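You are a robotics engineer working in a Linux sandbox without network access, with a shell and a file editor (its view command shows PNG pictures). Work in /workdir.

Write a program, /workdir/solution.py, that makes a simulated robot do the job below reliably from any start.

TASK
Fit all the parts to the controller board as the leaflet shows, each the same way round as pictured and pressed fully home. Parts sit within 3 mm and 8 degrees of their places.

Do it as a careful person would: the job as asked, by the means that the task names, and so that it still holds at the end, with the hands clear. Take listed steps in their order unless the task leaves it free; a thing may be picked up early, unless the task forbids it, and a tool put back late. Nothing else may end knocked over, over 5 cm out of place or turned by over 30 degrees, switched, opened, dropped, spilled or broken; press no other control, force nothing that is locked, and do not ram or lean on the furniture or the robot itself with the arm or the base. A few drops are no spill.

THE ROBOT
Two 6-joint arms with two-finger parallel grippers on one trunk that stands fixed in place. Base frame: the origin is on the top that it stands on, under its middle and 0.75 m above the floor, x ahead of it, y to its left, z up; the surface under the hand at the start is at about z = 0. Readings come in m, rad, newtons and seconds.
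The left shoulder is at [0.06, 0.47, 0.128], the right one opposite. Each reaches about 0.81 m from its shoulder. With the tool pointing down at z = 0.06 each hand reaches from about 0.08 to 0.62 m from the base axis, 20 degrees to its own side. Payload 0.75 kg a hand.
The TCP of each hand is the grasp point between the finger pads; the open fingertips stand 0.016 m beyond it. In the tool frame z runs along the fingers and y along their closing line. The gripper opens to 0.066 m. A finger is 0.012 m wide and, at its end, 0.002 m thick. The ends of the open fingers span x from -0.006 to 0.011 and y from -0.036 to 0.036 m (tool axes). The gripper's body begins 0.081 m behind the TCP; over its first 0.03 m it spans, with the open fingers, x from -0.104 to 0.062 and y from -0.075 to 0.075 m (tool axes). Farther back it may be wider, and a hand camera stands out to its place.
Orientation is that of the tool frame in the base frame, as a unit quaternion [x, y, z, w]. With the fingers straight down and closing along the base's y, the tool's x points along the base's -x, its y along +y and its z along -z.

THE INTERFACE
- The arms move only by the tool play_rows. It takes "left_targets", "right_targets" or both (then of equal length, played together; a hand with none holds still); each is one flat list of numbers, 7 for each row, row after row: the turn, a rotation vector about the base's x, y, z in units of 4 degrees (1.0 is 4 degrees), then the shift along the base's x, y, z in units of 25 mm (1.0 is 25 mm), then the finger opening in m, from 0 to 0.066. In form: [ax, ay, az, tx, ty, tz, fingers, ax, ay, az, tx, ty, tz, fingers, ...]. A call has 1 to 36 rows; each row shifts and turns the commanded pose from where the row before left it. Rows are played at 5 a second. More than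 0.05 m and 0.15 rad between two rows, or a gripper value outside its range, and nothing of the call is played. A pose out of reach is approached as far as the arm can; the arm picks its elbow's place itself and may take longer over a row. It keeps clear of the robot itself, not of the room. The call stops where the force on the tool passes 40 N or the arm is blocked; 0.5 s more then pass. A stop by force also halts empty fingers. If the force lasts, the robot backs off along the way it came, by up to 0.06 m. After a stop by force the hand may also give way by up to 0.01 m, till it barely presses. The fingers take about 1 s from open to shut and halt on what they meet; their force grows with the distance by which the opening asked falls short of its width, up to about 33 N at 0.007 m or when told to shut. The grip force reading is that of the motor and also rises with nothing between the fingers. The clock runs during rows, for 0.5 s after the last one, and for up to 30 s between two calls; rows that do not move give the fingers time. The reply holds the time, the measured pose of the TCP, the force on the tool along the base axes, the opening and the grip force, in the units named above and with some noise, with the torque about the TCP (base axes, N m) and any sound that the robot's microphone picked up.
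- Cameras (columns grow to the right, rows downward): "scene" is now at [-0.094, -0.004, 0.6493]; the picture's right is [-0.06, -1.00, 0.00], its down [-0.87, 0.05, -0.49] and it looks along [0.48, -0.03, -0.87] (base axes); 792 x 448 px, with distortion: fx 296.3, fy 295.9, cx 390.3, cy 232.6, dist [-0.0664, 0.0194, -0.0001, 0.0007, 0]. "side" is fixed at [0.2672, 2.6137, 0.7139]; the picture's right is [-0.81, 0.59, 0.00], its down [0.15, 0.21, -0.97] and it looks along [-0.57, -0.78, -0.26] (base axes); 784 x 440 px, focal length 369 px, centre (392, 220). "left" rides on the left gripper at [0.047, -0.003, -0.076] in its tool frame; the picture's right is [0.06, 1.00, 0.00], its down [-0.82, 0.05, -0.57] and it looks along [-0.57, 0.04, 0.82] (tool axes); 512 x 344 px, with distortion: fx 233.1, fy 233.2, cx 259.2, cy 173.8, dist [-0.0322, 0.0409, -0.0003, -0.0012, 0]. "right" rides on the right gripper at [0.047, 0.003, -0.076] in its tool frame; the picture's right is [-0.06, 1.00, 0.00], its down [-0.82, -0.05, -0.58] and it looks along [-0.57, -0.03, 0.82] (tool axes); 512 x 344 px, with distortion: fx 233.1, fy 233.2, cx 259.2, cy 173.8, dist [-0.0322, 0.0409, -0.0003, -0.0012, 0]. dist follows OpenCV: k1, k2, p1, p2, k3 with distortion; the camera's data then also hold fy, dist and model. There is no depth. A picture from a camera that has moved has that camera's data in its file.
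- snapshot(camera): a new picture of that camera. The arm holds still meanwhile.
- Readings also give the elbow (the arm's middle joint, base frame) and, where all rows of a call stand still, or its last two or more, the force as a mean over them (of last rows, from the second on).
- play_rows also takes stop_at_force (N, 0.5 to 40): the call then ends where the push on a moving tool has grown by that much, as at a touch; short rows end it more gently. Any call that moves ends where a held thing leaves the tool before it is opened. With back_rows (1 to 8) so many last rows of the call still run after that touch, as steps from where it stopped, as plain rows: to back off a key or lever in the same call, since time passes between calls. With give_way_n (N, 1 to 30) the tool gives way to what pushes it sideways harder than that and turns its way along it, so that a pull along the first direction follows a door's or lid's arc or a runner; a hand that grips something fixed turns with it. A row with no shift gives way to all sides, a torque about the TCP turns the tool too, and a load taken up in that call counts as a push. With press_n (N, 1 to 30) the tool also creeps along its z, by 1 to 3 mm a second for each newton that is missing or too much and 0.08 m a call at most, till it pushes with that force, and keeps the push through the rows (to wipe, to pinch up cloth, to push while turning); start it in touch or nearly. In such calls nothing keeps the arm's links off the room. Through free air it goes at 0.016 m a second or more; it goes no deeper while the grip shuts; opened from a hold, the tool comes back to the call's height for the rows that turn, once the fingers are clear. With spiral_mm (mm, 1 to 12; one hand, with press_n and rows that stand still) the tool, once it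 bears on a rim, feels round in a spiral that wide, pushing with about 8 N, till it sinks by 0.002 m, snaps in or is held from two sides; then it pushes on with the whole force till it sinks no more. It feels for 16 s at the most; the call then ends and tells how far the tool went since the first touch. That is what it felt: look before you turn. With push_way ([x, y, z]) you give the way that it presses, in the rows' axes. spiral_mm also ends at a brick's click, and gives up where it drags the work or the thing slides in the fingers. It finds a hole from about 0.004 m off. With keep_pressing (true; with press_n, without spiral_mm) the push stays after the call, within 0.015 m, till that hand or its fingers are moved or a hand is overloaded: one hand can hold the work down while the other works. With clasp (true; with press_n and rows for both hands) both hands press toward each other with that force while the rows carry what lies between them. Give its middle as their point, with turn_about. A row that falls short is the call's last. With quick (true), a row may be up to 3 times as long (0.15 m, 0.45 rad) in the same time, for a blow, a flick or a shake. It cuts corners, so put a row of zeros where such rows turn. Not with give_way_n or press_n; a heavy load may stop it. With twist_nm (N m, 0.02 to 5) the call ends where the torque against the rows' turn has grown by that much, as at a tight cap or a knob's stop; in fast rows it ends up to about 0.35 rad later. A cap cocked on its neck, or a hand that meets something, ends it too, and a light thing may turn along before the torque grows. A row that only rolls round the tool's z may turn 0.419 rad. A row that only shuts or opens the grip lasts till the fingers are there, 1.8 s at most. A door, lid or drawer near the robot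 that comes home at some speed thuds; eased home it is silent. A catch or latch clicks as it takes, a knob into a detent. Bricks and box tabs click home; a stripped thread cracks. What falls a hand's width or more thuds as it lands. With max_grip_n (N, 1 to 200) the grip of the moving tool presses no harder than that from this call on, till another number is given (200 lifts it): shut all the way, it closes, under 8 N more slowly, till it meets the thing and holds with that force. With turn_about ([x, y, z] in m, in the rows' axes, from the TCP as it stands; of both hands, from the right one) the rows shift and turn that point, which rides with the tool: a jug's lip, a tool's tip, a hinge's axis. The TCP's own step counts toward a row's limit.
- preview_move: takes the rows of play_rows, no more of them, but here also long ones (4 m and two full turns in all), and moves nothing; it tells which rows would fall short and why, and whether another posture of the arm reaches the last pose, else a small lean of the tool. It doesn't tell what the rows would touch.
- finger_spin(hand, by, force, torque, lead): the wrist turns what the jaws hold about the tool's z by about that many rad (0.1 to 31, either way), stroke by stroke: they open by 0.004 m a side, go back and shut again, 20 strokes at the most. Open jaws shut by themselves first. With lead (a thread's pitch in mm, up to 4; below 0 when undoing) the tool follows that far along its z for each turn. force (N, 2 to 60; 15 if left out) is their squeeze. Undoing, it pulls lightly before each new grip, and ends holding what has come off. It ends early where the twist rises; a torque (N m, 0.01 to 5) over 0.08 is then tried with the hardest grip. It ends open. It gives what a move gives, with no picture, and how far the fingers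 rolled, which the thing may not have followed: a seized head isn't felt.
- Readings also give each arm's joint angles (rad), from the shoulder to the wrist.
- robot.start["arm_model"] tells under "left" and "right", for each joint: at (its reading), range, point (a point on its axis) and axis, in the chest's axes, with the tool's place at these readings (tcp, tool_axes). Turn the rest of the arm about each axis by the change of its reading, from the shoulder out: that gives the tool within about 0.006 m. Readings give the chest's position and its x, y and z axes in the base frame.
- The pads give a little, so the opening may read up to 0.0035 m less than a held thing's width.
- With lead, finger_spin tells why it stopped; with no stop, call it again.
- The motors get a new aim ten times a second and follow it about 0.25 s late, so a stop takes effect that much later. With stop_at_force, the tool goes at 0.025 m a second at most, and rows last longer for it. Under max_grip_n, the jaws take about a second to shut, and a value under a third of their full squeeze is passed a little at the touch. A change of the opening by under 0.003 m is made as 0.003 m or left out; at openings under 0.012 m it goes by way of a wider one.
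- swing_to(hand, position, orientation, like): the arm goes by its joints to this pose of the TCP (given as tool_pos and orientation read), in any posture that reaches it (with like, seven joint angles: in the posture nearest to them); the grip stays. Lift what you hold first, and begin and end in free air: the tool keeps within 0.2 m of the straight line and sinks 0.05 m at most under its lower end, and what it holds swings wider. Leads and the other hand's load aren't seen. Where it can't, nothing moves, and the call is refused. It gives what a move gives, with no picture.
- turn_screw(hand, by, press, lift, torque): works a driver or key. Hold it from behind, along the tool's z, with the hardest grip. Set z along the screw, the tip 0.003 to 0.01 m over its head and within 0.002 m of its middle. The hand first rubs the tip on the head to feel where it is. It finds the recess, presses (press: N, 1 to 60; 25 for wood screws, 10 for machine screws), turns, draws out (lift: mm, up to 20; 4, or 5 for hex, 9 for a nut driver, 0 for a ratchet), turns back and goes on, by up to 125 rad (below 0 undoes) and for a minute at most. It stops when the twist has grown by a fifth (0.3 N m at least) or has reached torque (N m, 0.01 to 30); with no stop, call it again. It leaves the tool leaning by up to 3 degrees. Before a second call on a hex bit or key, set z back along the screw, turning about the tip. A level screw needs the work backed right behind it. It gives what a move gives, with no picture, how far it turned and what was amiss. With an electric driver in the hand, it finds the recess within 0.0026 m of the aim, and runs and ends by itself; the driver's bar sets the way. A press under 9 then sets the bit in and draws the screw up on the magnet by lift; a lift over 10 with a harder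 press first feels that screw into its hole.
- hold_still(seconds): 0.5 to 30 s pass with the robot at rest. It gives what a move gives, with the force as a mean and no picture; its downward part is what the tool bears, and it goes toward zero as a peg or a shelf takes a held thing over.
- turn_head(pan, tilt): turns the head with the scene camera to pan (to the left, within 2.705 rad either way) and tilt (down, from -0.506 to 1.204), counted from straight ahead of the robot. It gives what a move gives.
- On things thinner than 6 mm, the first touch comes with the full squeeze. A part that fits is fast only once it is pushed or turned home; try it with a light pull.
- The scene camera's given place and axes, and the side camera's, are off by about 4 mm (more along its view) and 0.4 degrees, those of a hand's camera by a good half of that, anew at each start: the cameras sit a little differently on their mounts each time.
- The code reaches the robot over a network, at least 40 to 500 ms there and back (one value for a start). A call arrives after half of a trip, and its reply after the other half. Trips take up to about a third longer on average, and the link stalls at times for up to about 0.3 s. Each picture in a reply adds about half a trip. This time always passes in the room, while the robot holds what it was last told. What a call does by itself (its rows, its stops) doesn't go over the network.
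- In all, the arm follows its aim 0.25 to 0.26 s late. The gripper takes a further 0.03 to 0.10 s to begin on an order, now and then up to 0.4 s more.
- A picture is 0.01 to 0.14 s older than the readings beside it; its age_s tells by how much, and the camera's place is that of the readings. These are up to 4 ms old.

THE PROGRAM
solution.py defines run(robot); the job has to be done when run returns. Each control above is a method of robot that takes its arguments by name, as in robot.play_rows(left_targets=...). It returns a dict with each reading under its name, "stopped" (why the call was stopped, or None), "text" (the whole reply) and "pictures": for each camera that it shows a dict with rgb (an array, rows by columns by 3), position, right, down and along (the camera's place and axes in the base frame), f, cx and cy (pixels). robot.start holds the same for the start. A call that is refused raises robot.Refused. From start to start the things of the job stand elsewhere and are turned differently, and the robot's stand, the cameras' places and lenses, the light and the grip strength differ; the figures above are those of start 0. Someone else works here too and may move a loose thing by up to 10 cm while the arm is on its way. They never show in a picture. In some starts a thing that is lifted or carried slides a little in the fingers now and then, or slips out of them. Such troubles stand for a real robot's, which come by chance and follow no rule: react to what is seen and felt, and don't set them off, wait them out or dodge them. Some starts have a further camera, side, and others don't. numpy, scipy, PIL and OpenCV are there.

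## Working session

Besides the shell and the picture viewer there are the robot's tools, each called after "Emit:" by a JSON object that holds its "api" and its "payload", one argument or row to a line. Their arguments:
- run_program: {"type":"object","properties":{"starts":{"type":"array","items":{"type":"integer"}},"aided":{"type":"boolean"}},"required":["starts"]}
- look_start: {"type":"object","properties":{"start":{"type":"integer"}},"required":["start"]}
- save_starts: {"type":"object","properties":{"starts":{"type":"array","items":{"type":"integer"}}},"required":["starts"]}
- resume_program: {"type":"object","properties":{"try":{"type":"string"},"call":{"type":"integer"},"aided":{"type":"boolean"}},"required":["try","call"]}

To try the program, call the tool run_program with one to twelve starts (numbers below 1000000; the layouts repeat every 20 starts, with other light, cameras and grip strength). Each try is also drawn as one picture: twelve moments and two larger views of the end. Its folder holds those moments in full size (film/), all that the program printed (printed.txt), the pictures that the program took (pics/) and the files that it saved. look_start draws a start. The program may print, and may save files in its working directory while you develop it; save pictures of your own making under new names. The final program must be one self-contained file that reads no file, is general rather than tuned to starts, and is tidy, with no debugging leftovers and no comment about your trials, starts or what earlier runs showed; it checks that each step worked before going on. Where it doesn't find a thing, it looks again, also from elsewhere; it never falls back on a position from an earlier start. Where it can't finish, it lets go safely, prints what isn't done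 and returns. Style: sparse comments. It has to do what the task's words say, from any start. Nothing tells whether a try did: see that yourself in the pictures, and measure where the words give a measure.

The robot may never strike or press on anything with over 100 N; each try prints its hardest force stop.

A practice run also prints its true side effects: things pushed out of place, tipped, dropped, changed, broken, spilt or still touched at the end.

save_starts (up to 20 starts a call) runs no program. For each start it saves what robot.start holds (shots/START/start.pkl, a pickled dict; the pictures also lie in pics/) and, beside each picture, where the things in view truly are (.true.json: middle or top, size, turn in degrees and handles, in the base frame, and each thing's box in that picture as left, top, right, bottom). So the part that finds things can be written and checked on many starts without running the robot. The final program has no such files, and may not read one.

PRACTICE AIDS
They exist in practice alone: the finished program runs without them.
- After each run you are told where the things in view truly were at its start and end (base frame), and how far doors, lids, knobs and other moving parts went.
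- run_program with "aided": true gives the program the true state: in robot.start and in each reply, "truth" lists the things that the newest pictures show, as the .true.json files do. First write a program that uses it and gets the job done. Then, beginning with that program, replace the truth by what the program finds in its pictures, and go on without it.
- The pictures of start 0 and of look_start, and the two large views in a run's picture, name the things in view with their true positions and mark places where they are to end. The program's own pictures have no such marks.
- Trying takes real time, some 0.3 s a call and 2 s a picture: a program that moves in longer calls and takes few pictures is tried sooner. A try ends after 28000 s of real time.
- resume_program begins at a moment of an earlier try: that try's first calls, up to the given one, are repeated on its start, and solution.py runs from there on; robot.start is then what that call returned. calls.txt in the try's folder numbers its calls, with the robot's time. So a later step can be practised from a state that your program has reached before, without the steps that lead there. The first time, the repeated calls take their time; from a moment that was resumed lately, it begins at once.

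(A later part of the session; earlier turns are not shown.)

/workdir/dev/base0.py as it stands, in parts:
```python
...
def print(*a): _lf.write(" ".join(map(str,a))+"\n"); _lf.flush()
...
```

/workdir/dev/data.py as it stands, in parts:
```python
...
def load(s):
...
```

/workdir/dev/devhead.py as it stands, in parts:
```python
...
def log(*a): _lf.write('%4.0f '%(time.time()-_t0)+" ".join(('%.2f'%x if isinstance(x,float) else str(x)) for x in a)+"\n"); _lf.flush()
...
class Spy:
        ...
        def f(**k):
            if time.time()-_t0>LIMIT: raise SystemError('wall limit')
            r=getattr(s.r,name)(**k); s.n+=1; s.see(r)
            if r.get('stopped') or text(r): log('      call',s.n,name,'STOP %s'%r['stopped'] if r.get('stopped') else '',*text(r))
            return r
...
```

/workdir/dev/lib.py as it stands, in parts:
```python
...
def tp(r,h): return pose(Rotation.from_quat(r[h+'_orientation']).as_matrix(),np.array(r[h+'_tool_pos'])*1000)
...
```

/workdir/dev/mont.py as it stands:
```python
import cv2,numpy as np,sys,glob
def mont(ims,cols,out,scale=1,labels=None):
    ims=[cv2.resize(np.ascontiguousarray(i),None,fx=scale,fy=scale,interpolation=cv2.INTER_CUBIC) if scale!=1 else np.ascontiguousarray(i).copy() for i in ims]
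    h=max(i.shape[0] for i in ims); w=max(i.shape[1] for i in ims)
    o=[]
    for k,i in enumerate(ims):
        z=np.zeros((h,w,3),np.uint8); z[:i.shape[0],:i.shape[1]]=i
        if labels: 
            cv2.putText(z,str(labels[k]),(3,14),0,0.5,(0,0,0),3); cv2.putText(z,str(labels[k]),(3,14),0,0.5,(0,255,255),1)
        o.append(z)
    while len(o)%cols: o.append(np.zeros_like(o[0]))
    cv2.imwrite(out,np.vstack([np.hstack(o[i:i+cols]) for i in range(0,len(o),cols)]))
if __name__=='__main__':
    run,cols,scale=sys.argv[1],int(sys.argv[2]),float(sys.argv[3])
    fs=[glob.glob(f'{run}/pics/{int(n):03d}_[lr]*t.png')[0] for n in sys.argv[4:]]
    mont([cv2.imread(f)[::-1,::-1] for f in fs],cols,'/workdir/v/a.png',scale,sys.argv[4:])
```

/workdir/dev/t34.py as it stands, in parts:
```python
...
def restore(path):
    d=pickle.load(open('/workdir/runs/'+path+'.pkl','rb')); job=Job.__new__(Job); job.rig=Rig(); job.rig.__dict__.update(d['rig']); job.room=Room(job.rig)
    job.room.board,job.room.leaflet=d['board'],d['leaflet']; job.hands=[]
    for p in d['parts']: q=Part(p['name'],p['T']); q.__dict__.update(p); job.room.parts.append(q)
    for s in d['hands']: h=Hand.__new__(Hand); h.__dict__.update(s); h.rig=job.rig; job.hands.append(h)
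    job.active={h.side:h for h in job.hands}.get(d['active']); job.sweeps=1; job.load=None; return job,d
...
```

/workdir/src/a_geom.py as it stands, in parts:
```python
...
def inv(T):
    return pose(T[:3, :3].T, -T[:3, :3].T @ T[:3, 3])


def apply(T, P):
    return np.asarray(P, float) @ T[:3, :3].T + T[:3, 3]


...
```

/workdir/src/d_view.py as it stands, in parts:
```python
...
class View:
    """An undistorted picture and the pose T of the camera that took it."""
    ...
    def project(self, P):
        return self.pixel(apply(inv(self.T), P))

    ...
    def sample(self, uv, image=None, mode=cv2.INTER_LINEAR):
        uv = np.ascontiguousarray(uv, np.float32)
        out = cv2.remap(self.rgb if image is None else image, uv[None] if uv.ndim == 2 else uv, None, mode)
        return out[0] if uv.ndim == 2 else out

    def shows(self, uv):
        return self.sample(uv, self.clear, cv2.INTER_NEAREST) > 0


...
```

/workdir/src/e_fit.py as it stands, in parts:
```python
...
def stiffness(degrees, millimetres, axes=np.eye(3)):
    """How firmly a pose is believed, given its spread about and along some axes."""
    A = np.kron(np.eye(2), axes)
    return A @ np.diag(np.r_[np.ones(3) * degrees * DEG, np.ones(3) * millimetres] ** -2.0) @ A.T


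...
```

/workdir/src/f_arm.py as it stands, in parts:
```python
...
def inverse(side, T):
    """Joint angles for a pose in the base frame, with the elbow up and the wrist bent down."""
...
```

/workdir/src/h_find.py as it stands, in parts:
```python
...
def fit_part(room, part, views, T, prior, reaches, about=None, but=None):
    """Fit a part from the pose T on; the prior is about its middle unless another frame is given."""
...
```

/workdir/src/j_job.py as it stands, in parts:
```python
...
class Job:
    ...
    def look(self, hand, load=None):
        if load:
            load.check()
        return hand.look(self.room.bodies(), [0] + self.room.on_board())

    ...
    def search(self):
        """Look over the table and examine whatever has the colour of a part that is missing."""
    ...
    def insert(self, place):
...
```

View /workdir/v/a.png

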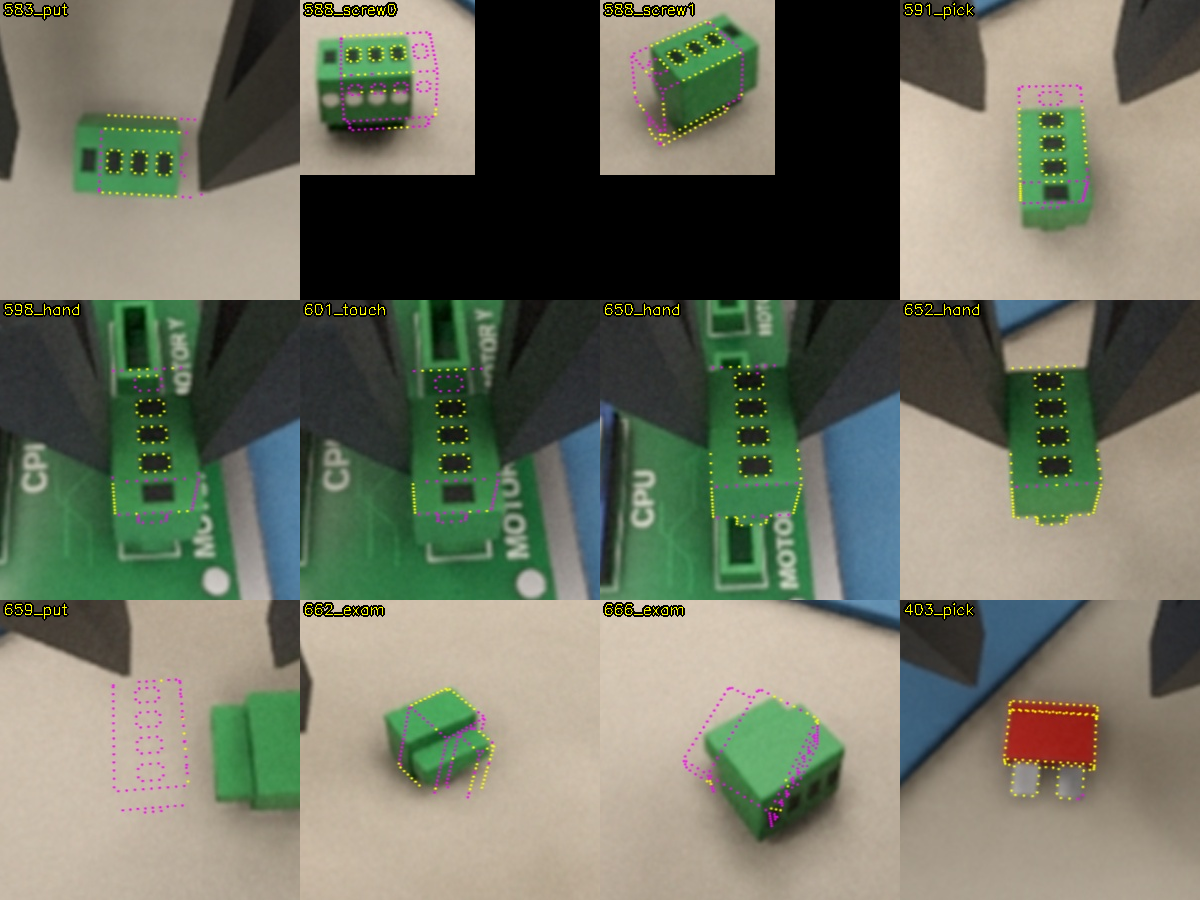

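```bash
cd /workdir/runs && for d in 031_start* 030_start12; do grep -A3 -E "PLAN .*fuse" $d/log.txt | grep -vE "route|^--|in hand|TROUBLE" | awk -v d=$d '/PLAN/{sub(/.*fuse., [-0-9]*, 0\)/,""); p=$0} /seen/{s=$0; sub(/.*err/,"err",s)} /gripped/{sub(/.*gripped/,""); print d, p, "|", $0, s}' | cut -c1-230; done; awk '$1>=1370 && $1<=1440' 031_start7/log.txt | cut -c1-180
```

```text
031_start0  [-243.1  -12.3    8.3] face 3 cost 2.28 left (0, 1, -90, 10, 0) [ -73.2 -153.5    2.4] call 419 |  17.60 of 19.00 miss [-0.1  0.2  0.7 -1.2 -1.2  0.5] err [-1.6 -0.   0.6] yaw 29/29 tilt 90/90
031_start0  [ -70.3 -150.4    2.4] face 3 cost 1.26 right (0, -1, -42, 10, 0) [171.  -45.1  15.8] call 436 |  17.60 of 19.00 miss [ 0.   0.3 -0.  -0.7  0.   0.8] err [ 0.2 -0.2  0.1] yaw 121/120 tilt 90/90
031_start0  [170.7 -44.6  15.2] face 5 cost 0.01 right (1, 1, 0, 10, 0) None call 452 |  3.50 of 4.00 miss [-0.  -0.2 -0.3 -0.4 -0.1 -1.2] err [ 0.9 -0.4  0.3] yaw -0/0 tilt 26/25
031_start0  [-146.9   -7.8    8.3] face 3 cost 3.46 left (2, -1, 0, 10, 0) [ -73.3 -153.5    2.4] call 475 |  17.90 of 18.90 miss [-0.1  0.1 -0.1 -1.  -1.   0.6] err [-1.1  0.3  0.5] yaw -55/-55 tilt 90/90
031_start0  [ -70.3 -151.5    2.5] face 3 cost 1.25 right (0, -1, -42, 10, 0) [171.  -45.1  15.8] call 489 |  17.60 of 19.00 miss [ 0.1  0.3 -0.1 -0.3  0.   0.8] err [ 0.  -0.1  0.2] yaw 120/120 tilt 90/90
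031_start0  [171.8 -45.8  16. ] face 5 cost 0.00 right (1, 1, 0, 10, 0) None call 505 |  3.50 of 4.00 miss [-0.   0.4 -0.1 -0.1 -0.6 -0.2] err [ 0.8  0.8 -0. ] yaw -2/0 tilt 6/3
031_start1  [-302.    28.4    1.8] face 3 cost 2.27 left (0, 1, -90, 10, 0) [ -74.2 -153.5    2.4] call 392 |  17.70 of 19.00 miss [ 0.2  0.1 -0.5 -1.2  1.5  0.2] err [ 0.  -0.6  0.1] yaw -106/-106 tilt 90/90
031_start1  [ -70.9 -152.6    2.6] face 3 cost 1.26 right (0, -1, -42, 10, 0) [171.  -45.1  15.8] call 409 |  17.70 of 19.00 miss [ 0.1  0.3 -0.5 -0.7  1.2  1.2] err [-0.1 -0.3  0.5] yaw 121/120 tilt 90/90
031_start1  [171.5 -46.   15.5] face 5 cost 0.01 right (1, 1, 0, 10, 0) None call 426 |  3.60 of 4.00 miss [-0.4 -0.4  0.   0.2  0.4 -0.2] err [0.4 0.1 0.5] yaw 1/0 tilt 12/11
031_start1  [-296.7   90.1    4.6] face 3 cost 2.27 left (0, 1, -90, 10, 0) [ -74.  -153.5    2.4] call 448 |  17.70 of 19.00 miss [ 0.2 -0.2 -0.4  1.5 -0.2  0.7] err [-0.3  1.  -0.3] yaw -77/-77 tilt 103/106
031_start1  [ -70.8 -152.4    2.5] face 3 cost 1.25 right (0, -1, -42, 10, 0) [171.  -45.1  15.8] call 464 |  17.70 of 19.00 miss [-0.   0.3 -0.5 -0.5  2.1  1.1] err [ 0.2 -0.2  0.5] yaw 120/120 tilt 90/90
031_start1  [170.3 -46.1  14.9] face 5 cost 0.00 right (1, 1, 0, 10, 0) None call 485 |  3.60 of 4.00 miss [0.1 0.2 0.1 0.  0.1 0.7] err [ 1.3 -0.1 -0. ] yaw 0/0 tilt 21/25
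031_start14  [-202.5  -32.2    8.3] face 3 cost 3.48 left (0, -1, -66, 5, 0) [ 109.1 -150.5    2.4] call 427 |  17.70 of 19.00 miss [-0.3 -0.1 -0.   1.6 -1.2  0.5] err [-1.6  0.1  0.5] yaw 174/174 tilt 90/90
031_start14  [ 108.8 -149.6    2.4] face 3 cost 1.50 right (0, -1, -48, 10, 0) [171.    9.2  15.8] call 443 |  17.70 of 19.00 miss [ 0.1  0.2 -0.2 -0.7 -0.9  0.7] err [ 0.3 -0.2  0.3] yaw -60/-59 tilt 90/90
031_start14  [171.6  10.8  15.3] face 5 cost 0.18 right (1, 1, 0, 10, 0) None call 461 |  3.70 of 4.00 miss [ 0.1  0.   0.   0.5 -0.7  0.9] err [ 0.7  0.6 -0.7] yaw 179/-180 tilt 0/3
031_start14  [-317.8   55.4    2.2] face 3 cost 2.33 left (0, 1, -90, 10, 0) [ -46.  -153.5    2.4] call 481 |  17.70 of 19.00 miss [-0.2  0.1  0.3 -0.2 -1.1 -0.6] err [-0.9  0.7  0. ] yaw 84/84 tilt 90/90
031_start14  [ -43.6 -150.8    2.5] face 3 cost 1.33 right (0, -1, -42, 10, 0) [171.    9.2  15.8] call 499 |  17.70 of 19.00 miss [-0.   0.3 -0.1 -0.6 -0.3  1.1] err [ 0.9 -0.7  0.6] yaw 120/120 tilt 90/90
031_start14  [170.7  11.9  14.6] face 5 cost 0.26 right (1, 1, 0, 10, 0) None call 517 |  3.70 of 4.00 miss [-0.1  0.1 -0.1 -0.7 -1.8 -0.5] err [ 0.8  1.9 -0.4] yaw -180/-180 tilt 4/14
031_start16  [-140.4   97.4    8.2] face 3 cost 2.46 left (0, -1, -90, 10, 0) [  55.6 -149.4    2.4] call 406 |  17.70 of 19.00 miss [-0.1 -0.   0.3 -4.1  2.7  0. ] err [-0.6  0.4  0.2] yaw -32/-32 tilt 90/90
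031_start16  [  56.7 -152.1    2.3] face 3 cost 1.35 right (0, 1, -48, 10, 0) [171.  -45.1  15.8] call 435 |  17.70 of 19.00 miss [ 0.3  0.2  0.8 -1.8 -0.7  1.7] err [-0.1 -0.7  0.3] yaw 29/29 tilt 90/90
031_start16  [171.6 -45.9  15.5] face 5 cost 0.05 right (1, 1, 0, 10, 0) None call 453 |  3.50 of 4.00 miss [-0.2 -0.  -0.3 -0.1  0.1 -0.9] err [1.6 0.3 0.5] yaw 1/0 tilt 7/6
031_start16  [-221.9   93.9    8. ] face 3 cost 2.27 left (0, 1, -90, 10, 0) [ -95.6 -153.5    2.4] call 472 |  17.70 of 19.00 miss [ 0.1 -0.2 -0.1  0.2  0.2 -0.9] err [-0.8  0.7 -0. ] yaw 137/137 tilt 90/90
031_start16  [ -92.  -153.     2.4] face 3 cost 1.27 right (0, -1, -42, 10, 0) [171.  -45.1  15.8] call 488 |  17.70 of 19.00 miss [-0.1  0.3 -0.2 -0.8  0.7  0.9] err [0.5 0.1 0.3] yaw 120/120 tilt 90/90
031_start16  [170.5 -46.2  15.5] face 5 cost 0.02 right (1, 1, 0, 10, 0) None call 507 |  3.50 of 4.00 miss [-0.1 -0.4  0.   1.9  0.3 -2. ] err [ 0.4 -0.3 -0.4] yaw 2/0 tilt 0/2
031_start2  [-308.6  -13.7    2.1] face 3 cost 2.30 left (0, 1, -90, 10, 0) [ -72.5 -153.5    2.4] call 400 |  0.00 of 19.00 miss [-0.3  0.  -0.4  0.6 -0.7  0.2] err [-0.5  0.4  0.1] yaw 38/38 tilt 90/90
031_start2  [-308.7  -13.6    2.4] face 3 cost 2.35 left (0, -1, -90, 10, 0) [ -72.6 -153.5    2.4] call 414 |  0.00 of 19.00 miss [ 0.3  0.   0.  -0.3 -0.1 -1.2] err [-0.7  0.5  0.2] yaw 38/38 tilt 90/90
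031_start2  [-306.8  -12.1    2. ] face 3 cost 2.36 left (0, -1, -114, 10, 0) [   2.3 -153.5    2.4] call 425 |  17.40 of 19.00 miss [-0.2 -0.1  0.4 -0.7  0.6  0.3] err [-0.8 -0.3  0.1] yaw 38/38 tilt 90/90
031_start2  [   6.5 -150.7    2.6] face 3 cost 1.29 right (0, -1, -42, 10, 0) [171.    9.2  15.8] call 442 |  17.70 of 19.00 miss [-0.1  0.2 -0.4 -0.3  1.1  1.3] err [0.3 0.4 0.5] yaw 120/120 tilt 90/90
031_start2  [169.7  10.6  14.1] face 5 cost 0.01 right (1, 1, 0, 10, 0) None call 460 |  13.90 of 4.00 miss [ 0.3  0.1  0.2  0.3 -0.2 -0.9] err [ 0.9  0.6 -0.8] yaw 180/-180 tilt 21/25
031_start2  [170.2  10.   14.3] face 5 cost 0.01 right (1, -1, 0, 10, 0) None call 471 |  3.50 of 4.00 miss [ 0.3 -0.1  0.2 -0.   0.9 -0.7] err [ 1.3  0.2 -0.6] yaw 179/-180 tilt 24/25
031_start2  [-276.7   81.1    8.2] face 3 cost 2.29 left (0, 1, -90, 10, 0) [ -72.6 -153.5    2.4] call 492 |  17.70 of 19.00 miss [-0.2  0.1  0.1  0.6 -0.9 -0.8] err [-0.4  0.9  0.2] yaw -161/-162 tilt 90/90
031_start2  [ -68.6 -151.5    2.6] face 3 cost 1.28 right (0, -1, -42, 10, 0) [171.    9.2  15.8] call 510 |  17.70 of 19.00 miss [-0.1  0.2 -0.2 -0.1  0.3  0.6] err [ 0.7 -0.   0.2] yaw 120/120 tilt 90/90
031_start2  [171.6  10.8  15.2] face 5 cost 0.00 right (1, 1, 0, 10, 0) None call 529 |  3.50 of 4.00 miss [-0.5 -0.3  0.1  0.3 -0.8  0.1] err [ 0.5  0.7 -0.7] yaw 178/-180 tilt 0/3
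031_start3  [-171.   -19.5    8.2] face 3 cost 4.45 left (0, 1, -114, 10, 0) [ 104.  -153.5    2.4] call 374 |  17.50 of 19.00 miss [ 0.3 -0.2 -0.4  3.  -0.1  1. ] err [-1.1  0.5  0.6] yaw 156/156 tilt 90/90
031_start3  [ 108.4 -151.7    2.4] face 3 cost 1.43 right (0, -1, -42, 10, 0) [171.    9.2  15.8] call 391 |  17.50 of 19.00 miss [ 0.1  0.2 -0.3 -1.1  1.3  1.4] err [ 0.9 -0.9  0.7] yaw 120/120 tilt 89/90
031_start3  [170.5  11.9  14.5] face 5 cost 0.40 right (1, 1, 0, 10, 0) None call 408 |  3.50 of 4.00 miss [-0.3 -0.3  0.5 -0.4 -2.1  0.8] err [ 0.5  2.  -0.5] yaw -179/-180 tilt 5/15
031_start3  [-227.9   94.     8. ] face 3 cost 2.33 left (0, 1, -90, 10, 0) [ -46.  -153.5    2.4] call 432 |  17.50 of 19.00 miss [ 0.1 -0.1 -0.4  3.4 -2.2 -0.1] err [-1.  1. -0.] yaw 146/146 tilt 90/90
031_start3  [ -40.  -150.3    2.4] face 3 cost 1.33 right (0, -1, -42, 10, 0) [171.    9.2  15.8] call 449 |  17.50 of 19.00 miss [-0.   0.1 -0.1 -0.5  0.2  0.9] err [ 0.2 -0.2  0.5] yaw 119/119 tilt 90/90
031_start3  [170.2  12.7  13.9] face 5 cost 1.07 right (1, 1, 0, 10, 0) None call 465 |  3.50 of 4.00 miss [ 0.2 -0.2  0.5 -0.8 -3.1 -0. ] err [ 0.4  2.8 -1.1] yaw 180/-180 tilt 5/22
031_start6  [-160.6   92.3    8.2] face 3 cost 2.41 left (0, -1, -90, 10, 0) [   1.4 -149.4    2.4] call 354 |  17.50 of 19.00 miss [-0.1  0.7 -0.   0.1 -0.5  0.5] err [-1.  -0.   0.2] yaw -163/-163 tilt 90/90
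031_start6  [  -3.9 -154.9    3.2] face 3 cost 1.31 right (0, 1, -48, 10, 0) [171.  -45.1  15.8] call 375 |  17.50 of 19.00 miss [ 0.1  0.2 -0.6  2.   2.9  0.3] err [ 0.4 -1.1  1.1] yaw 31/30 tilt 90/90
031_start6  [171.8 -47.7  15.3] face 5 cost 0.01 right (1, 1, 0, 10, 0) None call 393 |  3.50 of 4.00 miss [ 0.1  0.1 -0.1  0.4  1.5  0.4] err [ 0.6 -1.6  0.4] yaw 0/0 tilt 0/8
031_start6  [-176.5   37.4    8.1] face 3 cost 2.33 left (0, -1, -114, 10, 0) [   0.3 -153.5    2.4] call 416 |  17.50 of 19.00 miss [-0.2 -0.1 -0.  -0.  -1.2  0.4] err [-0.5  0.3  0.1] yaw -175/-175 tilt 90/90
031_start6  [   4.7 -151.7    2.9] face 3 cost 1.26 right (0, -1, -42, 10, 0) [171.  -45.1  15.8] call 434 |  17.50 of 19.00 miss [-0.   0.2 -0.4 -0.6  0.9  0.2] err [ 0.5 -0.   0.6] yaw 121/120 tilt 89/90
031_start6  [170.5 -48.1  15.5] face 5 cost 0.00 right (1, 1, 0, 10, 0) None call 451 |  4.60 of 4.00 miss [-0.   0.2 -0.5 -0.2  1.7  1.3] err [ 0.2 -2.   0.5] yaw -0/0 tilt 0/12
031_start7  [-99.   99.3   9. ] face 3 cost 2.42 right (0, 1, -114, 10, 0) [  -0.  -153.5    2.4] call 444 |  17.60 of 19.00 miss [ 0.1  0.2  0.3 -1.7 -1.9  0.1] err [0.1 0.4 0.7] yaw -102/-102 tilt 90/90
031_start7  [   3.2 -152.7    2.1] face 3 cost 1.26 right (0, -1, -42, 10, 0) [171.  -45.1  15.8] call 460 |  17.60 of 19.00 miss [-0.1  0.5 -0.3 -1.4  0.1  1. ] err [0.1 0.3 0.3] yaw 120/120 tilt 90/90
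031_start7  [171.4 -46.6  14.7] face 5 cost 0.01 right (1, 1, 0, 10, 0) None call 479 |  13.90 of 4.00 miss [ 0.2 -0.   0.2  0.6  0.6 -1.8] err [ 0.6 -0.4 -0.2] yaw -0/0 tilt 20/25
031_start7  [171.7 -45.9  14.6] face 5 cost 0.01 right (1, -1, 0, 10, 0) None call 491 |  13.90 of 4.00 miss [ 0.1 -0.   0.6  1.1 -0.4 -1.7] err [ 0.6  0.1 -0.4] yaw -1/0 tilt 23/25
031_start7  [171.  -46.5  14.2] face 5 cost 1.13 right (1, 1, 0, 5, 0) None call 502 |  3.60 of 4.00 miss [-0.1 -0.1 -0.  -0.1  0.8  0.3] err [ 0.6 -0.  -0.7] yaw 0/0 tilt 20/25
031_start7  [-206.7   59.3    8.4] face 3 cost 2.47 left (0, 1, -66, 10, 0) [   4.8 -150.5    2.4] call 523 |  17.60 of 19.00 miss [-0.1 -0.3  0.1 -0.  -1.1  1. ] err [-0.9  0.4  0.3] yaw -119/-119 tilt 90/90
031_start7  [   3.5 -151.9    2.5] face 3 cost 1.32 right (0, -1, -48, 10, 0) [171.  -45.1  15.8] call 540 |  17.60 of 19.00 miss [-0.1  0.   0.1 -0.1 -1.4  0.6] err [-0.1  0.3  0.2] yaw -60/-60 tilt 90/90
031_start7  [171.3 -46.3  15.3] face 5 cost 0.00 right (1, 1, 0, 10, 0) None call 559 |  3.60 of 4.00 miss [ 0.1 -0.1  0.7 -0.3  0.9 -0.2] err [0.2 0.1 0.4] yaw -0/0 tilt 9/9
030_start12  [-332.4   77.4    1.6] face 3 cost 2.18 left (0, 1, -90, 10, 0) [ -48.6 -153.5    2.4] call 461 |  17.70 of 19.00 miss [ 0.  -0.1  0.1 -0.  -0.1 -0.1] err [-0.2  0.8 -0.4] yaw 179/178 tilt 90/90
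030_start12  [ -45.3 -151.4    2.3] face 3 cost 1.22 right (0, -1, -42, 10, 0) [233.4   9.2  15.8] call 478 |  17.70 of 19.00 miss [-0.3  0.4 -0.5 -1.   0.9  0.4] err [ 0.8 -0.3  0.1] yaw 120/120 tilt 89/90
030_start12  [233.8  11.3  15.4] face 5 cost 0.02 right (1, 1, 0, 10, 0) None call 495 |  3.60 of 4.00 miss [-0.7 -0.4 -0.1  1.  -1.5 -1.3] err [1.8 1.4 0.4] yaw 180/179 tilt 0/6
030_start12  [-127.5   96.1    9. ] face 3 cost 2.19 left (0, 1, -90, 10, 0) [ -48.4 -153.5    2.4] call 515 |  17.70 of 19.00 miss [-0.1 -0.1 -0.1 -1.   2.3  0.3] err [-0.9  0.2  0.9] yaw -122/-122 tilt 90/90
030_start12  [-131.6 -155.2    2.4] face 3 cost 1.27 right (0, -1, -48, 10, 0) [233.4   9.2  15.8] call 596 |  17.70 of 19.00 miss [-0.1  0.3 -0.1 -0.1  0.5  0.3] err [ 0.1 -0.1  0.4] yaw 119/119 tilt 89/90
030_start12  [233.4  11.6  14.6] face 5 cost 0.05 right (1, 1, 0, 10, 0) None call 614 |  3.70 of 4.00 miss [-0.5  0.1  0.2 -2.6 -1.5  0. ] err [ 1.6  1.5 -0.4] yaw -180/-180 tilt 8/17
1374   seen 0.39 kit 0.61 moved [0.2 0.1 0.1] | err [ 0.6 -0.4 -0.2] yaw -0/0 tilt 20/25
1380   gripped 13.90 of 4.00 miss [ 0.2 -0.   0.2  0.6  0.6 -1.8]
1380 TROUBLE isn't held as it should be call 484
1409   examine ['red fuse'] [171.6 -44.8  14.5] 2 red fuse q 0.49 share 0.80 face 5 | err [ 0.7  0.2 -0.4] yaw 180/0 tilt 23/25
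1410 PLAN ('red fuse', -5, 0) [171.7 -45.9  14.6] face 5 cost 0.01 right (1, -1, 0, 10, 0) None call 491
1419   seen 0.36 kit 0.51 moved [-0.1 -0.1  0.1] | err [ 0.6  0.1 -0.4] yaw -1/0 tilt 23/25
1426   gripped 13.90 of 4.00 miss [ 0.1 -0.   0.6  1.1 -0.4 -1.7]
1426 TROUBLE isn't held as it should be call 496
```

```bash
cd /workdir/runs && awk '$1>=1125 && $1<=1185' 031_start16/log.txt | cut -c1-200; echo; awk '$1>=1655 && $1<=1690' 031_start16/log.txt | grep -v peck | cut -c1-200;  awk '$1>=1925 && $1<=2100' 031_start16/log.txt | grep -vE "peck|press" | cut -c1-200; echo; awk '$1>=400 && $1<=620' 031_start7/log.txt | grep -v peck | cut -c1-200; echo;  awk '$1>=470 && $1<=700' 031_start14/log.txt | grep -v peck | cut -c1-200
```

```text
1127   put 0.73 True moved [-0.  -0.  -0.9 -0.3 -0.   0.1] | err [-0.1  0.3  0.5] yaw 29/29 tilt 90/90
1130 PLAN ('red fuse', -5, 0) [  56.9 -151.8    2.5] face 3 cost 1.32 right (0, -1, -42, 10, 0) [171.  -45.1  15.8] call 422
1144   seen 0.68 kit 0.50 moved [ 0.4 -0.5 -0.5] | err [ 0.3 -0.2 -0.1] yaw 29/29 tilt 89/90
1151 TROUBLE the fingers can't get at it call 429
1166   examine ['red fuse'] [  57.3 -152.3    1.9] 2 red fuse q 0.68 share 0.47 face 3 | err [-0.3  0.   0.3] yaw 29/29 tilt 90/90
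1171 PLAN ('red fuse', -5, 0) [  56.7 -152.1    2.3] face 3 cost 1.35 right (0, 1, -48, 10, 0) [171.  -45.1  15.8] call 435
1184   seen 0.66 kit 0.47 moved [ 0.2 -0.8  0. ] | err [-0.1 -0.7  0.3] yaw 29/29 tilt 90/90

1658 PLAN ('terminal', -28, -42.1) [193.5  -9.5  12.8] face 3 cost 2.28 right (0, 1, -90, 10, 0) [  59.6 -153.6    6.9] call 583
1669   seen 0.15 kit 0.49 moved [ 1.6 -0.9 -0. ] | err [-9.9 26.7 -0.2] yaw -120/-112 tilt 90/90
1669 TROUBLE isn't where it was call 586
1679 PLAN ('terminal', -28, -42.1) [306.2 -51.6   7. ] face 3 cost 1.45 right (0, 1, -48, 10, 0) [ -93.2 -151.9    7.5] call 588
1686   seen 0.40 kit 0.46 moved [ 0.9  0.1 -0. ] | err [ 2.1 -0.4  0. ] yaw -128/-127 tilt 90/90
1926   DONE terminal True 0.66 [ 0.2 -0.3 -0.3  0.   0.1  0.3] | err [0.4 0.2 0.7] yaw 0/0 tilt 0/0
1942   examine ['terminal'] [193.5  -9.5  12.8] 2 terminal q 0.07 share 0.01 face 3 | err [ 1.5 15.4 -0.2] yaw -5/-112 tilt 90/90
1942 TROUBLE has gone call 645
2052   examine ['terminal'] [207. -37.  13.] 2 terminal q 0.53 share 0.85 face 3 | err [ 1.5  0.4 -0.3] yaw -112/-112 tilt 90/90
2060 PLAN ('terminal', 10, -42.1) [206.5 -36.7  12.7] face 3 cost 2.26 right (0, 1, -90, 10, 0) [ 155.4 -152.     6.9] call 698
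2072   seen 0.48 kit 0.50 moved [-0.2 -0.1  0.3] | err [ 1.2  0.3 -0.1] yaw -112/-112 tilt 90/90
2081   gripped 20.00 of 21.10 miss [-0.3  0.2 -0.1 -0.5 -1.1 -0.2]
2088   in hand 0.58  0.58 [-0.  -0.1  0.  -0.1 -0.   0.1] | err [-0.  -0.2 -0.7] yaw -90/-90 tilt 89/89
2098   put 0.60 True moved [-0.  -0.   0.   0.   0.1  0. ] | err [ 0.2 -0.1 -0.1] yaw -90/-90 tilt 90/90

 401   in hand 0.53  0.53 [-0.   0.1  0.2 -0.1 -0.  -0.1] | err [-1.3  0.1  0.4] yaw -0/-180 tilt 103/102
 435   put 0.58 True moved [-0.   0.1 -0.5 -1.2 -0.2  0.1] | err [-1.   0.1 -0.4] yaw -0/-180 tilt 104/103
 439 PLAN ('processor', -55, 0) [-243.  -152.     9.6] face 3 cost 2.75 left (0, -1, -48, 10, 0) [-242.5 -152.     6. ] call 116
 461   seen 0.24 kit 0.54 moved [-0.3  0.  -0.1] | err [-1.3  0.1 -0.4] yaw -2/-180 tilt 104/103
 461 TROUBLE isn't where it was call 119
 475   examine ['processor'] [-243.  -152.     9.6] 2 processor q 0.48 share 0.33 face 2 | err [-0.9  0.2 -0.5] yaw 180/-180 tilt 103/103
 480 PLAN ('processor', -55, 0) [-242.9 -151.9    9.5] face 2 cost 2.73 left (0, 1, 48, 10, 0) [-242.5 -152.     6. ] call 125
 493   seen 0.60 kit 0.50 moved [ 0.1 -0.8  0.2] | err [-0.8 -0.6 -0.2] yaw -178/-180 tilt 103/103
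 500   gripped 43.00 of 44.00 miss [ 0.1  0.3 -0.2 -0.1 -1.3 -1.4]
 510   in hand 0.62  0.62 [ 0.3 -0.  -0.7 -0.1 -0.3  0.1] | err [-1.3  0.8  0.2] yaw -149/-148 tilt 1/2
 523   put 0.60 True moved [-0.1  0.1  0.4 -0.2  0.1  0.1] | err [-1.1  0.1 -0.2] yaw -150/-149 tilt 0/0
 523 PLAN ('processor', -55, 0) [-242.1 -153.     7.8] face 5 cost 0.11 left (0, 1, 0, 10, 0) None call 142
 527   seen 0.53 kit 0.65 moved [ 0.4 -0.1 -0. ] | err [-0.7  0.  -0.3] yaw -149/-149 tilt 1/0
 531   gripped 42.80 of 44.00 miss [0.4 0.  0.  0.6 1.2 1. ]
 541 TROUBLE isn't held as it should be call 150
 544   in hand 0.09 SLID 0.40 [ 2.2 -4.3 -2.5 -0.3  2.8  2.4] | err [-0.4  0.3  1.4] yaw 3/0 tilt 5/8
 551   in hand 0.54  0.54 [ 0.2  0.1  0.4 -0.5  0.1  0.8] | err [-1.6 -0.1 -0.4] yaw -151/-152 tilt 1/7
 557   put 0.62 True moved [-0.1  0.1 -0.7 -3.5 -0.6  0. ] | err [-0.3  0.7 -0.3] yaw -151/-150 tilt 0/0
 558 PLAN ('processor', -55, 0) [-244.3 -153.4    7.7] face 5 cost 0.11 left (0, 1, 0, 10, 0) None call 160
 560   seen 0.54 kit 0.66 moved [0.1 0.  0.1] | err [-0.2  0.7 -0.3] yaw -150/-150 tilt 1/0
 565   gripped 42.80 of 44.00 miss [-0.3  0.1  0.3 -0.2  0.   0.2]
 578   in hand 0.53  0.53 [-0.1 -0.3 -0.6  0.5 -0.2 -0.5] | err [-0.4  0.3  0.9] yaw 1/0 tilt 0/1
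 587     touch 0.51 was [2.9 0.7 1.6] now [ 2.7 -0.3  0.1] | err [-0.3  0.2 -0.5] yaw 0/-1 tilt 2/1 board [-0.1 -0.   0. ]
 593       press 10 [-0.1 -0.7 -3.3] [ 3.  3. 15.]
 595       call 175 play_rows  heard: snap
 595       press 14 [-0.4 -0.6 -6.2] [-6. -2. 16.]
 600   DONE processor True 0.55 [-0.4 -3.1  1.3 -0.3  0.2  1. ] | err [-0.   0.2 -0.5] yaw -0/0 tilt 0/1
 604 PLAN ('driver', -62, 43.1) [-199.7  -48.4   13.8] face 3 cost 2.42 left (0, -1, -90, 10, 0) [-242.4 -146.5    7.8] call 179
 609   seen 0.39 kit 0.51 moved [ 0.4  0.2 -0.1] | err [-0.3 -0.1 -0.3] yaw -80/-80 tilt 94/95
 612   gripped 19.30 of 20.20 miss [-0.4 -0.1  0.2  0.2 -0.8 -0.7]
 618   in hand 0.45  0.45 [ 0.  -0.1  0.1  0.2  0.2  0.1] | err [-2.3  0.1 -1.5] yaw -0/0 tilt 96/96

 484   in hand 0.62  0.62 [-0.3  0.1  0.4 -0.2  0.5  0.6] | err [-0.2 -1.1  2. ] yaw 151/150 tilt 0/2
 497   put 0.57 True moved [ 0.  -0.  -0.7  0.1  0.6  0.6] | err [-0.1 -0.7  0.2] yaw 149/150 tilt 0/0
 497 PLAN ('processor', -55, 0) [ -41.1 -149.8    8.2] face 5 cost 0.00 left (0, 1, 0, 10, 0) None call 135
 498     route left free 1.00 -90 q [-1.3  0.3  1.7 -0.1  1.1 -0.7]
 506   seen 0.02 kit 0.56 moved [-0.4 -0.1 -0. ] | err [66.6 19.2  0.2] yaw 149/170 tilt 0/0
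 506 TROUBLE isn't where it was call 137
 519   examine ['processor'] [ -41.1 -149.8    8.2] 2 processor q 0.02 share -0.44 face 5 | err [69.4 18.7  0.3] yaw 152/170 tilt 2/0
 519 TROUBLE has gone call 143
 601   examine ['processor'] [ -96. -178.   13.] 2 processor q 0.48 share 0.45 face 5 | err [-0.4 -0.7  0. ] yaw 170/170 tilt 0/0
 601 PLAN ('processor', -55, 0) [-108.4 -169.8    8. ] face 5 cost 0.00 left (0, -1, 0, 10, 0) None call 193
 605   seen 0.60 kit 0.00 moved [-0.2  0.1  0.1] | err [-0.6 -0.6  0.2] yaw 170/170 tilt 1/0
 610   gripped 43.00 of 44.00 miss [-0.2  0.4 -0.1 -0.8  1.1  0.3]
 628   in hand 0.42  0.42 [-0.  -0.2  0.2  1.   0.5 -0.8] | err [-0.1  0.2  0.6] yaw -0/0 tilt 0/2
 641     touch 0.42 was [ 2.4 -0.3  0.6] now [ 2.3 -0.   0.1] | err [-0.7 -0.  -0.4] yaw -0/0 tilt 1/1 board [ 0. -0.  0.]
 648       press 10 [-0.5  0.4 -2.7] [ 0. -0. 12.]
 650       call 209 play_rows  heard: snap
 650       press 14 [-0.5  0.5 -5.7] [-4. -4. 15.]
 655   DONE processor True 0.59 [-1.1 -1.2 -1.4 -0.2  0.1  1. ] | err [-0.   0.1 -0.5] yaw 0/0 tilt 0/2
 663 PLAN ('driver', -62, 43.1) [-179.3   95.2   13.3] face 3 cost 1.56 left (0, -1, -42, 10, 0) [ -43.6 -152.     6. ] call 213
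 670   seen 0.54 kit 0.54 moved [ 0.4 -0.3 -0.1] | err [-0.9 -0.  -0.9] yaw -117/-117 tilt 95/95
 676   gripped 19.10 of 20.20 miss [-0.1 -0.1  0.1  0.9 -0.2 -1. ]
 686   in hand 0.60  0.60 [ 0.   0.3 -0.2  0.2 -0.   0.1] | err [-0.2 -0.9  1.5] yaw 150/150 tilt 1/1
 694   put 0.67 True moved [ 0.  -0.   0.1  0.3  0.5  0.1] | err [-0.3 -0.3 -0.4] yaw 150/150 tilt 0/0
 694 PLAN ('driver', -62, 43.1) [ -42.3 -151.4   11.6] face 5 cost 0.01 left (0, 1, 0, 10, 0) None call 228
 696     route left free 0.78 0 q [-1.3  0.3  1.7 -0.1  1.1 -0.7]
```

```bash
cd /workdir && export OMP_NUM_THREADS=1 && grep -E "PLAN .*(relay|fuse).*face 5" runs/031_start0/log.txt runs/031_start3/log.txt | cut -c1-160; cat dev/dbg.py; ls runs/031_start0/pics | wc -l; ls runs/031_start0/pics | sed -n '150,160p'
```

```text
runs/031_start0/log.txt: 897 PLAN ('relay', 66, 43.1) [   4.2 -151.9   15.7] face 5 cost 0.00 right (1, 1, 0, 10, 0) None call 339
runs/031_start0/log.txt:1017 PLAN ('relay', 66, 0) [   5.9 -149.8   15.4] face 5 cost 0.00 right (0, -1, 0, 10, 0) None call 395
runs/031_start0/log.txt:1199 PLAN ('red fuse', -5, 0) [170.7 -44.6  15.2] face 5 cost 0.01 right (1, 1, 0, 10, 0) None call 452
runs/031_start0/log.txt:1411 PLAN ('blue fuse', 30, 0) [171.8 -45.8  16. ] face 5 cost 0.00 right (1, 1, 0, 10, 0) None call 505
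runs/031_start3/log.txt: 837 PLAN ('relay', 66, 43.1) [ 201.6 -152.8   15.3] face 5 cost 0.06 right (1, 1, 0, 10, 0) None call 302
runs/031_start3/log.txt: 935 PLAN ('relay', 66, 0) [ 106.9 -150.5   15.3] face 5 cost 0.03 right (1, 1, 0, 10, 0) None call 351
runs/031_start3/log.txt:1076 PLAN ('red fuse', -5, 0) [170.5  11.9  14.5] face 5 cost 0.40 right (1, 1, 0, 10, 0) None call 408
runs/031_start3/log.txt:1289 PLAN ('blue fuse', 30, 0) [170.2  12.7  13.9] face 5 cost 1.07 right (1, 1, 0, 10, 0) None call 465
import sys,glob,cv2; sys.path.insert(0,'/workdir/dev')
from mont import mont
run=sorted(glob.glob('/workdir/runs/*'+sys.argv[1]+'*'))[-1]; fs=[f for p in sys.argv[3:] for f in sorted(glob.glob(f'{run}/dbg/{p}.jpg'))]
mont([cv2.imread(f) for f in fs],int(sys.argv[2]),'/workdir/v/a.png',1,[f.split('/')[-1][:-4] for f in fs])
362
275_right.png
278_right.json
278_right.png
286_right.json
286_right.png
289_right.json
289_right.png
297_right.json
297_right.png
300_left.json
300_left.png
```

```bash
cd /workdir && export OMP_NUM_THREADS=1 && ls runs/031_start0/dbg | awk -F_ '$1>=300 && $1<=530' | tr '\n' ' '; python3 - <<'E'
import cv2,glob,sys
sys.path.insert(0,'/workdir/dev')
from mont import mont
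fs=sorted(glob.glob('runs/031_start0/pics/*.png'))
sel=[f for f in fs if int(f.split('/')[-1][:3]) in range(338,356) or int(f.split('/')[-1][:3]) in range(450,478)]
print(sel)
ims=[cv2.resize(cv2.imread(f)[::-1,::-1][110:310,150:360],None,fx=1.6,fy=1.6,interpolation=cv2.INTER_CUBIC) for f in sel][:12]
mont(ims,4,'v/a.png',1,[f.split('/')[-1][:-4] for f in sel][:12])
E
```

```text
302_touch.jpg 312_done.jpg 314_pick.jpg 320_hand.jpg 325_put.jpg 328_pick.jpg 334_hand.jpg 339_put.jpg 341_pick.jpg 349_hand.jpg 352_touch.jpg 360_done.jpg 362_pick.jpg 369_hand.jpg 374_put.jpg 377_pick.jpg 384_hand.jpg 392_put.jpg 395_exam.jpg 397_pick.jpg 408_hand.jpg 411_touch.jpg 419_done.jpg 422_pick.jpg 429_hand.jpg 436_put.jpg 439_pick.jpg 445_hand.jpg 450_put.jpg 452_exam.jpg 454_pick.jpg 461_hand.jpg 464_touch.jpg 475_done.jpg 478_pick.jpg 484_hand.jpg 489_put.jpg 492_pick.jpg 498_hand.jpg 503_put.jpg 505_exam.jpg 507_pick.jpg 514_hand.jpg 517_touch.jpg 524_done.jpg 526_pick.jpg ['runs/031_start0/pics/342_right.png', 'runs/031_start0/pics/346_right.png', 'runs/031_start0/pics/457_right.png', 'runs/031_start0/pics/460_right.png', 'runs/031_start0/pics/468_right.png', 'runs/031_start0/pics/472_left.png']
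```

View /workdir/v/a.png

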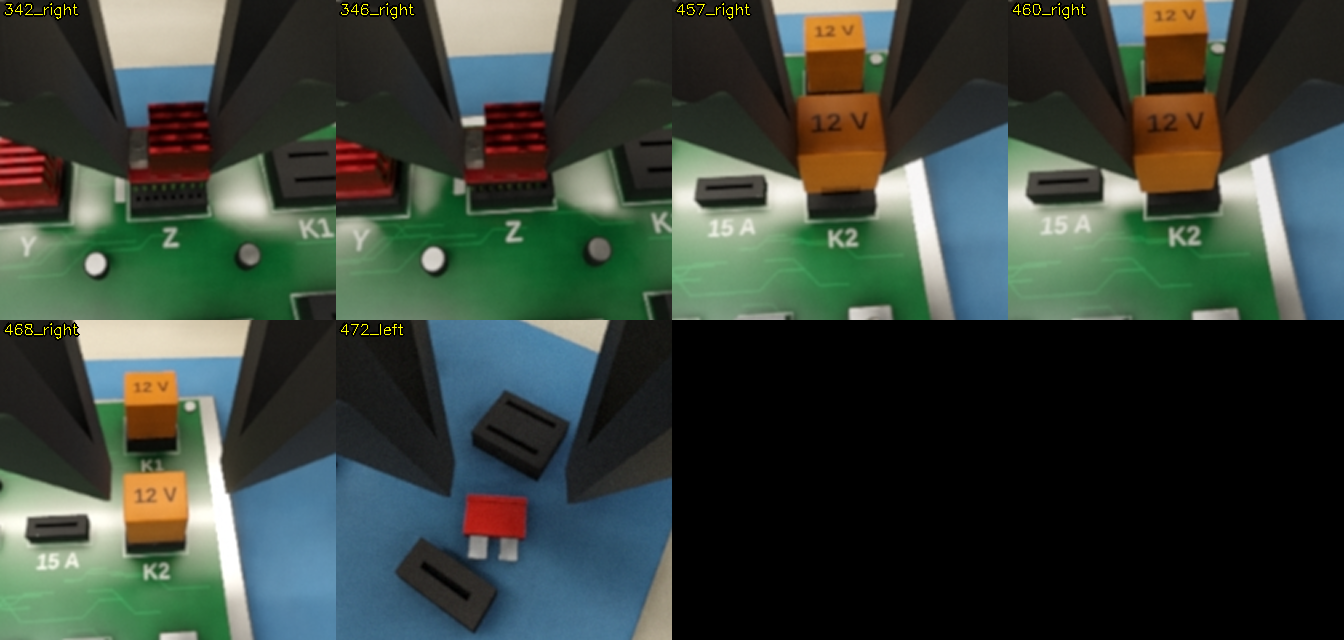

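```bash
cd /workdir && export OMP_NUM_THREADS=1 && cat src/d_view.py | sed -n 1,75p; ls shots | head -30; cat runs/031_start0/pics/342_right.json | head -c 600
```

```text
# ---------------------------------------------------------------- seeing

class View:
    """An undistorted picture and the pose T of the camera that took it."""
    maps = {}

    def __init__(self, picture):
        rgb = np.ascontiguousarray(picture["rgb"], np.float32)
        self.h, self.w = rgb.shape[:2]
        self.f = np.array([picture["f"], picture.get("fy", picture["f"])], float)
        self.c = np.array([picture["cx"], picture["cy"]], float)
        dist = np.array(picture.get("dist", np.zeros(5)), float)
        key = (*self.f, *self.c, *dist)
        if key not in self.maps:
            K = np.array([[self.f[0], 0, self.c[0]], [0, self.f[1], self.c[1]], [0, 0, 1]])
            u, v = cv2.initUndistortRectifyMap(K, dist, None, K, (self.w, self.h), cv2.CV_32FC1)
            inside = (u > 1) & (v > 1) & (u < self.w - 2) & (v < self.h - 2)
            inside[[0, -1]] = inside[:, [0, -1]] = False
            self.maps[key] = u, v, inside
        u, v, inside = self.maps[key]
        self.rgb = cv2.remap(rgb, u, v, cv2.INTER_CUBIC, borderMode=cv2.BORDER_REPLICATE).clip(0, 255)
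        self.clear = inside.astype(np.uint8)
        U, _, V = np.linalg.svd(np.array([picture[k] for k in ("right", "down", "along")], float).T)
        self.T = pose(U @ V, 1000 * np.array(picture["position"], float))

    def pixel(self, local):
        return local[..., :2] / np.maximum(local[..., 2:], 1.0) * self.f + self.c

    def project(self, P):
        return self.pixel(apply(inv(self.T), P))

    def rays(self, uv):
        return np.concatenate([(uv - self.c) / self.f, np.ones(uv.shape[:-1] + (1,))], -1)

    def ground(self, uv, z):
        d = self.rays(np.asarray(uv, float)) @ self.T[:3, :3].T
        return self.T[:3, 3] + d * ((z - self.T[2, 3]) / np.minimum(d[..., 2:], -1e-3))

    def sample(self, uv, image=None, mode=cv2.INTER_LINEAR):
        uv = np.ascontiguousarray(uv, np.float32)
        out = cv2.remap(self.rgb if image is None else image, uv[None] if uv.ndim == 2 else uv, None, mode)
        return out[0] if uv.ndim == 2 else out

    def shows(self, uv):
        return self.sample(uv, self.clear, cv2.INTER_NEAREST) > 0


class Hits:
    """What the rays through pixels uv meet first among bodies, a list of (shape, pose)."""

    def __init__(self, view, bodies, uv):
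        size = uv.shape[:-1]
        uv = uv.reshape(-1, 2)
        n = len(uv)
        rays = view.rays(uv).T.astype(np.float32)
        depth = np.full(n, np.inf, np.float32)
        body, solid, face = np.full(n, -1), np.full(n, -1), np.full(n, 4)
        material, up = np.zeros(n, int), np.ones(n, np.float32)
        order = np.argsort(uv[:, 0], kind="stable")
        us, vs = uv[order].T
        for b, (shape, T) in enumerate(bodies):
            M = inv(T) @ view.T
            corners = apply(inv(M), shape.corners)
            px = view.pixel(corners)
            low, high = px.min(1), px.max(1)
            cut = corners[..., 2].min(1) < 1
            low[cut], high[cut] = -1e9, 1e9
            first, last = np.searchsorted(us, low[:, 0]), np.searchsorted(us, high[:, 0])
            todo = np.flatnonzero((last > first) & (corners[..., 2].max(1) > 1))
            if not len(todo):
                continue
            D = M[:3, :3].astype(np.float32) @ rays + np.float32(1e-9)
            ups = FACES @ T[2, :3]
            for i in todo:
                v = vs[first[i]:last[i]]
0
1
10
11
12
13
14
15
16
17
18
19
2
3
4
5
6
7
8
9
{"position": [0.3254, -0.0882, 0.1386], "right": [0.1088, 0.9941, 0.0007], "down": [0.8304, -0.0913, 0.5497], "along": [0.5465, -0.0592, -0.8354], "f": 233.1, "cx": 259.2, "cy": 173.8, "fy": 233.2, "dist": [-0.0322, 0.0409, -0.0003, -0.0012, 0], "model": "radial", "age_s": 0.018}
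```

```bash
cd /workdir && export OMP_NUM_THREADS=1 && cat > dev/rp.py <<'E'
from t34 import *
import re,os
NOM={}
st=pickle.load(open('/workdir/shots/0/start.pkl','rb'))
for s in ('left','right'): NOM[s]=inv(tp(st,s))@View(st['pictures'][s]).T
def pics(run):
    calls=[l.split() for l in open(f'/workdir/runs/{run}/calls.txt')]; sn=[int(c[0]) for c in calls if c[-1]=='snapshot']
    fs=sorted([f for f in glob.glob(f'/workdir/runs/{run}/pics/*.png') if not os.path.basename(f).startswith('000')],key=lambda f:int(os.path.basename(f).split('_')[0]))
    assert len(sn)==len(fs),(len(sn),len(fs)); return dict(zip(sn,fs))
def relook(job,f,width):
    side=f.split('_')[-1][:-4]; d=json.load(open(f[:-3]+'json')); d['rgb']=cv2.imread(f)[...,::-1]; h=[h for h in job.hands if h.side==side][0]
    h.q=inverse(side,View(d).T@inv(NOM[side])); h.width=width
    class R:
        def snapshot(s,camera): return dict(pictures={side:d})
    h.robot=R(); return h,job.look(h)
def plans(run,pat):
    for l in open(f'/workdir/runs/{run}/log.txt'):
        if 'PLAN' in l and re.search(pat,l): yield int(l.split()[-1]),l
E
cat > dev/t36.py <<'E'
from rp import *
out=[]
for run in sorted(os.path.basename(r) for r in glob.glob('/workdir/runs/031_*')+['030_start12']):
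    P=pics(run)
    for n,l in plans(run,r'(relay|fuse).*face 5'):
        job,d=restore(f'{run}/ck_{n}'); name=d['place'][0]; part=[p for p in job.room.parts if p.name==name and not p.place and p.handled][0]
        k=min(c for c in P if c>n); h,v=relook(job,P[k],28 if name=='relay' else 20)
        fit=fit_part(job.room,part,[v],part.T,stiffness(np.array([0.7,0.7,2]),np.array([2,2,0.3])),(6,4,3,2,2))
        top=part.shape.high[2]; X,Y=np.meshgrid(np.arange(-12,12.01,.2),np.arange(9,-9.01,-.2)); uv=v.project(apply(fit.T,np.stack([X,Y,0*X+top],-1)))
        im=v.sample(uv,None,cv2.INTER_CUBIC).clip(0,255); out.append((run,n,name,im,v.shows(uv),fit.quality,fit.T,v.T))
pickle.dump(out,open('labels.pkl','wb'))
out.sort(key=lambda o:o[2]); mont([(255*(o[3]/255)**.75).astype(np.uint8)[...,::-1].copy() for o in out],10,'/workdir/v/a.png',1,['%s'%o[0][9:] for o in out])
E
cd dev && python3 t36.py
```

```text
(no output)
```

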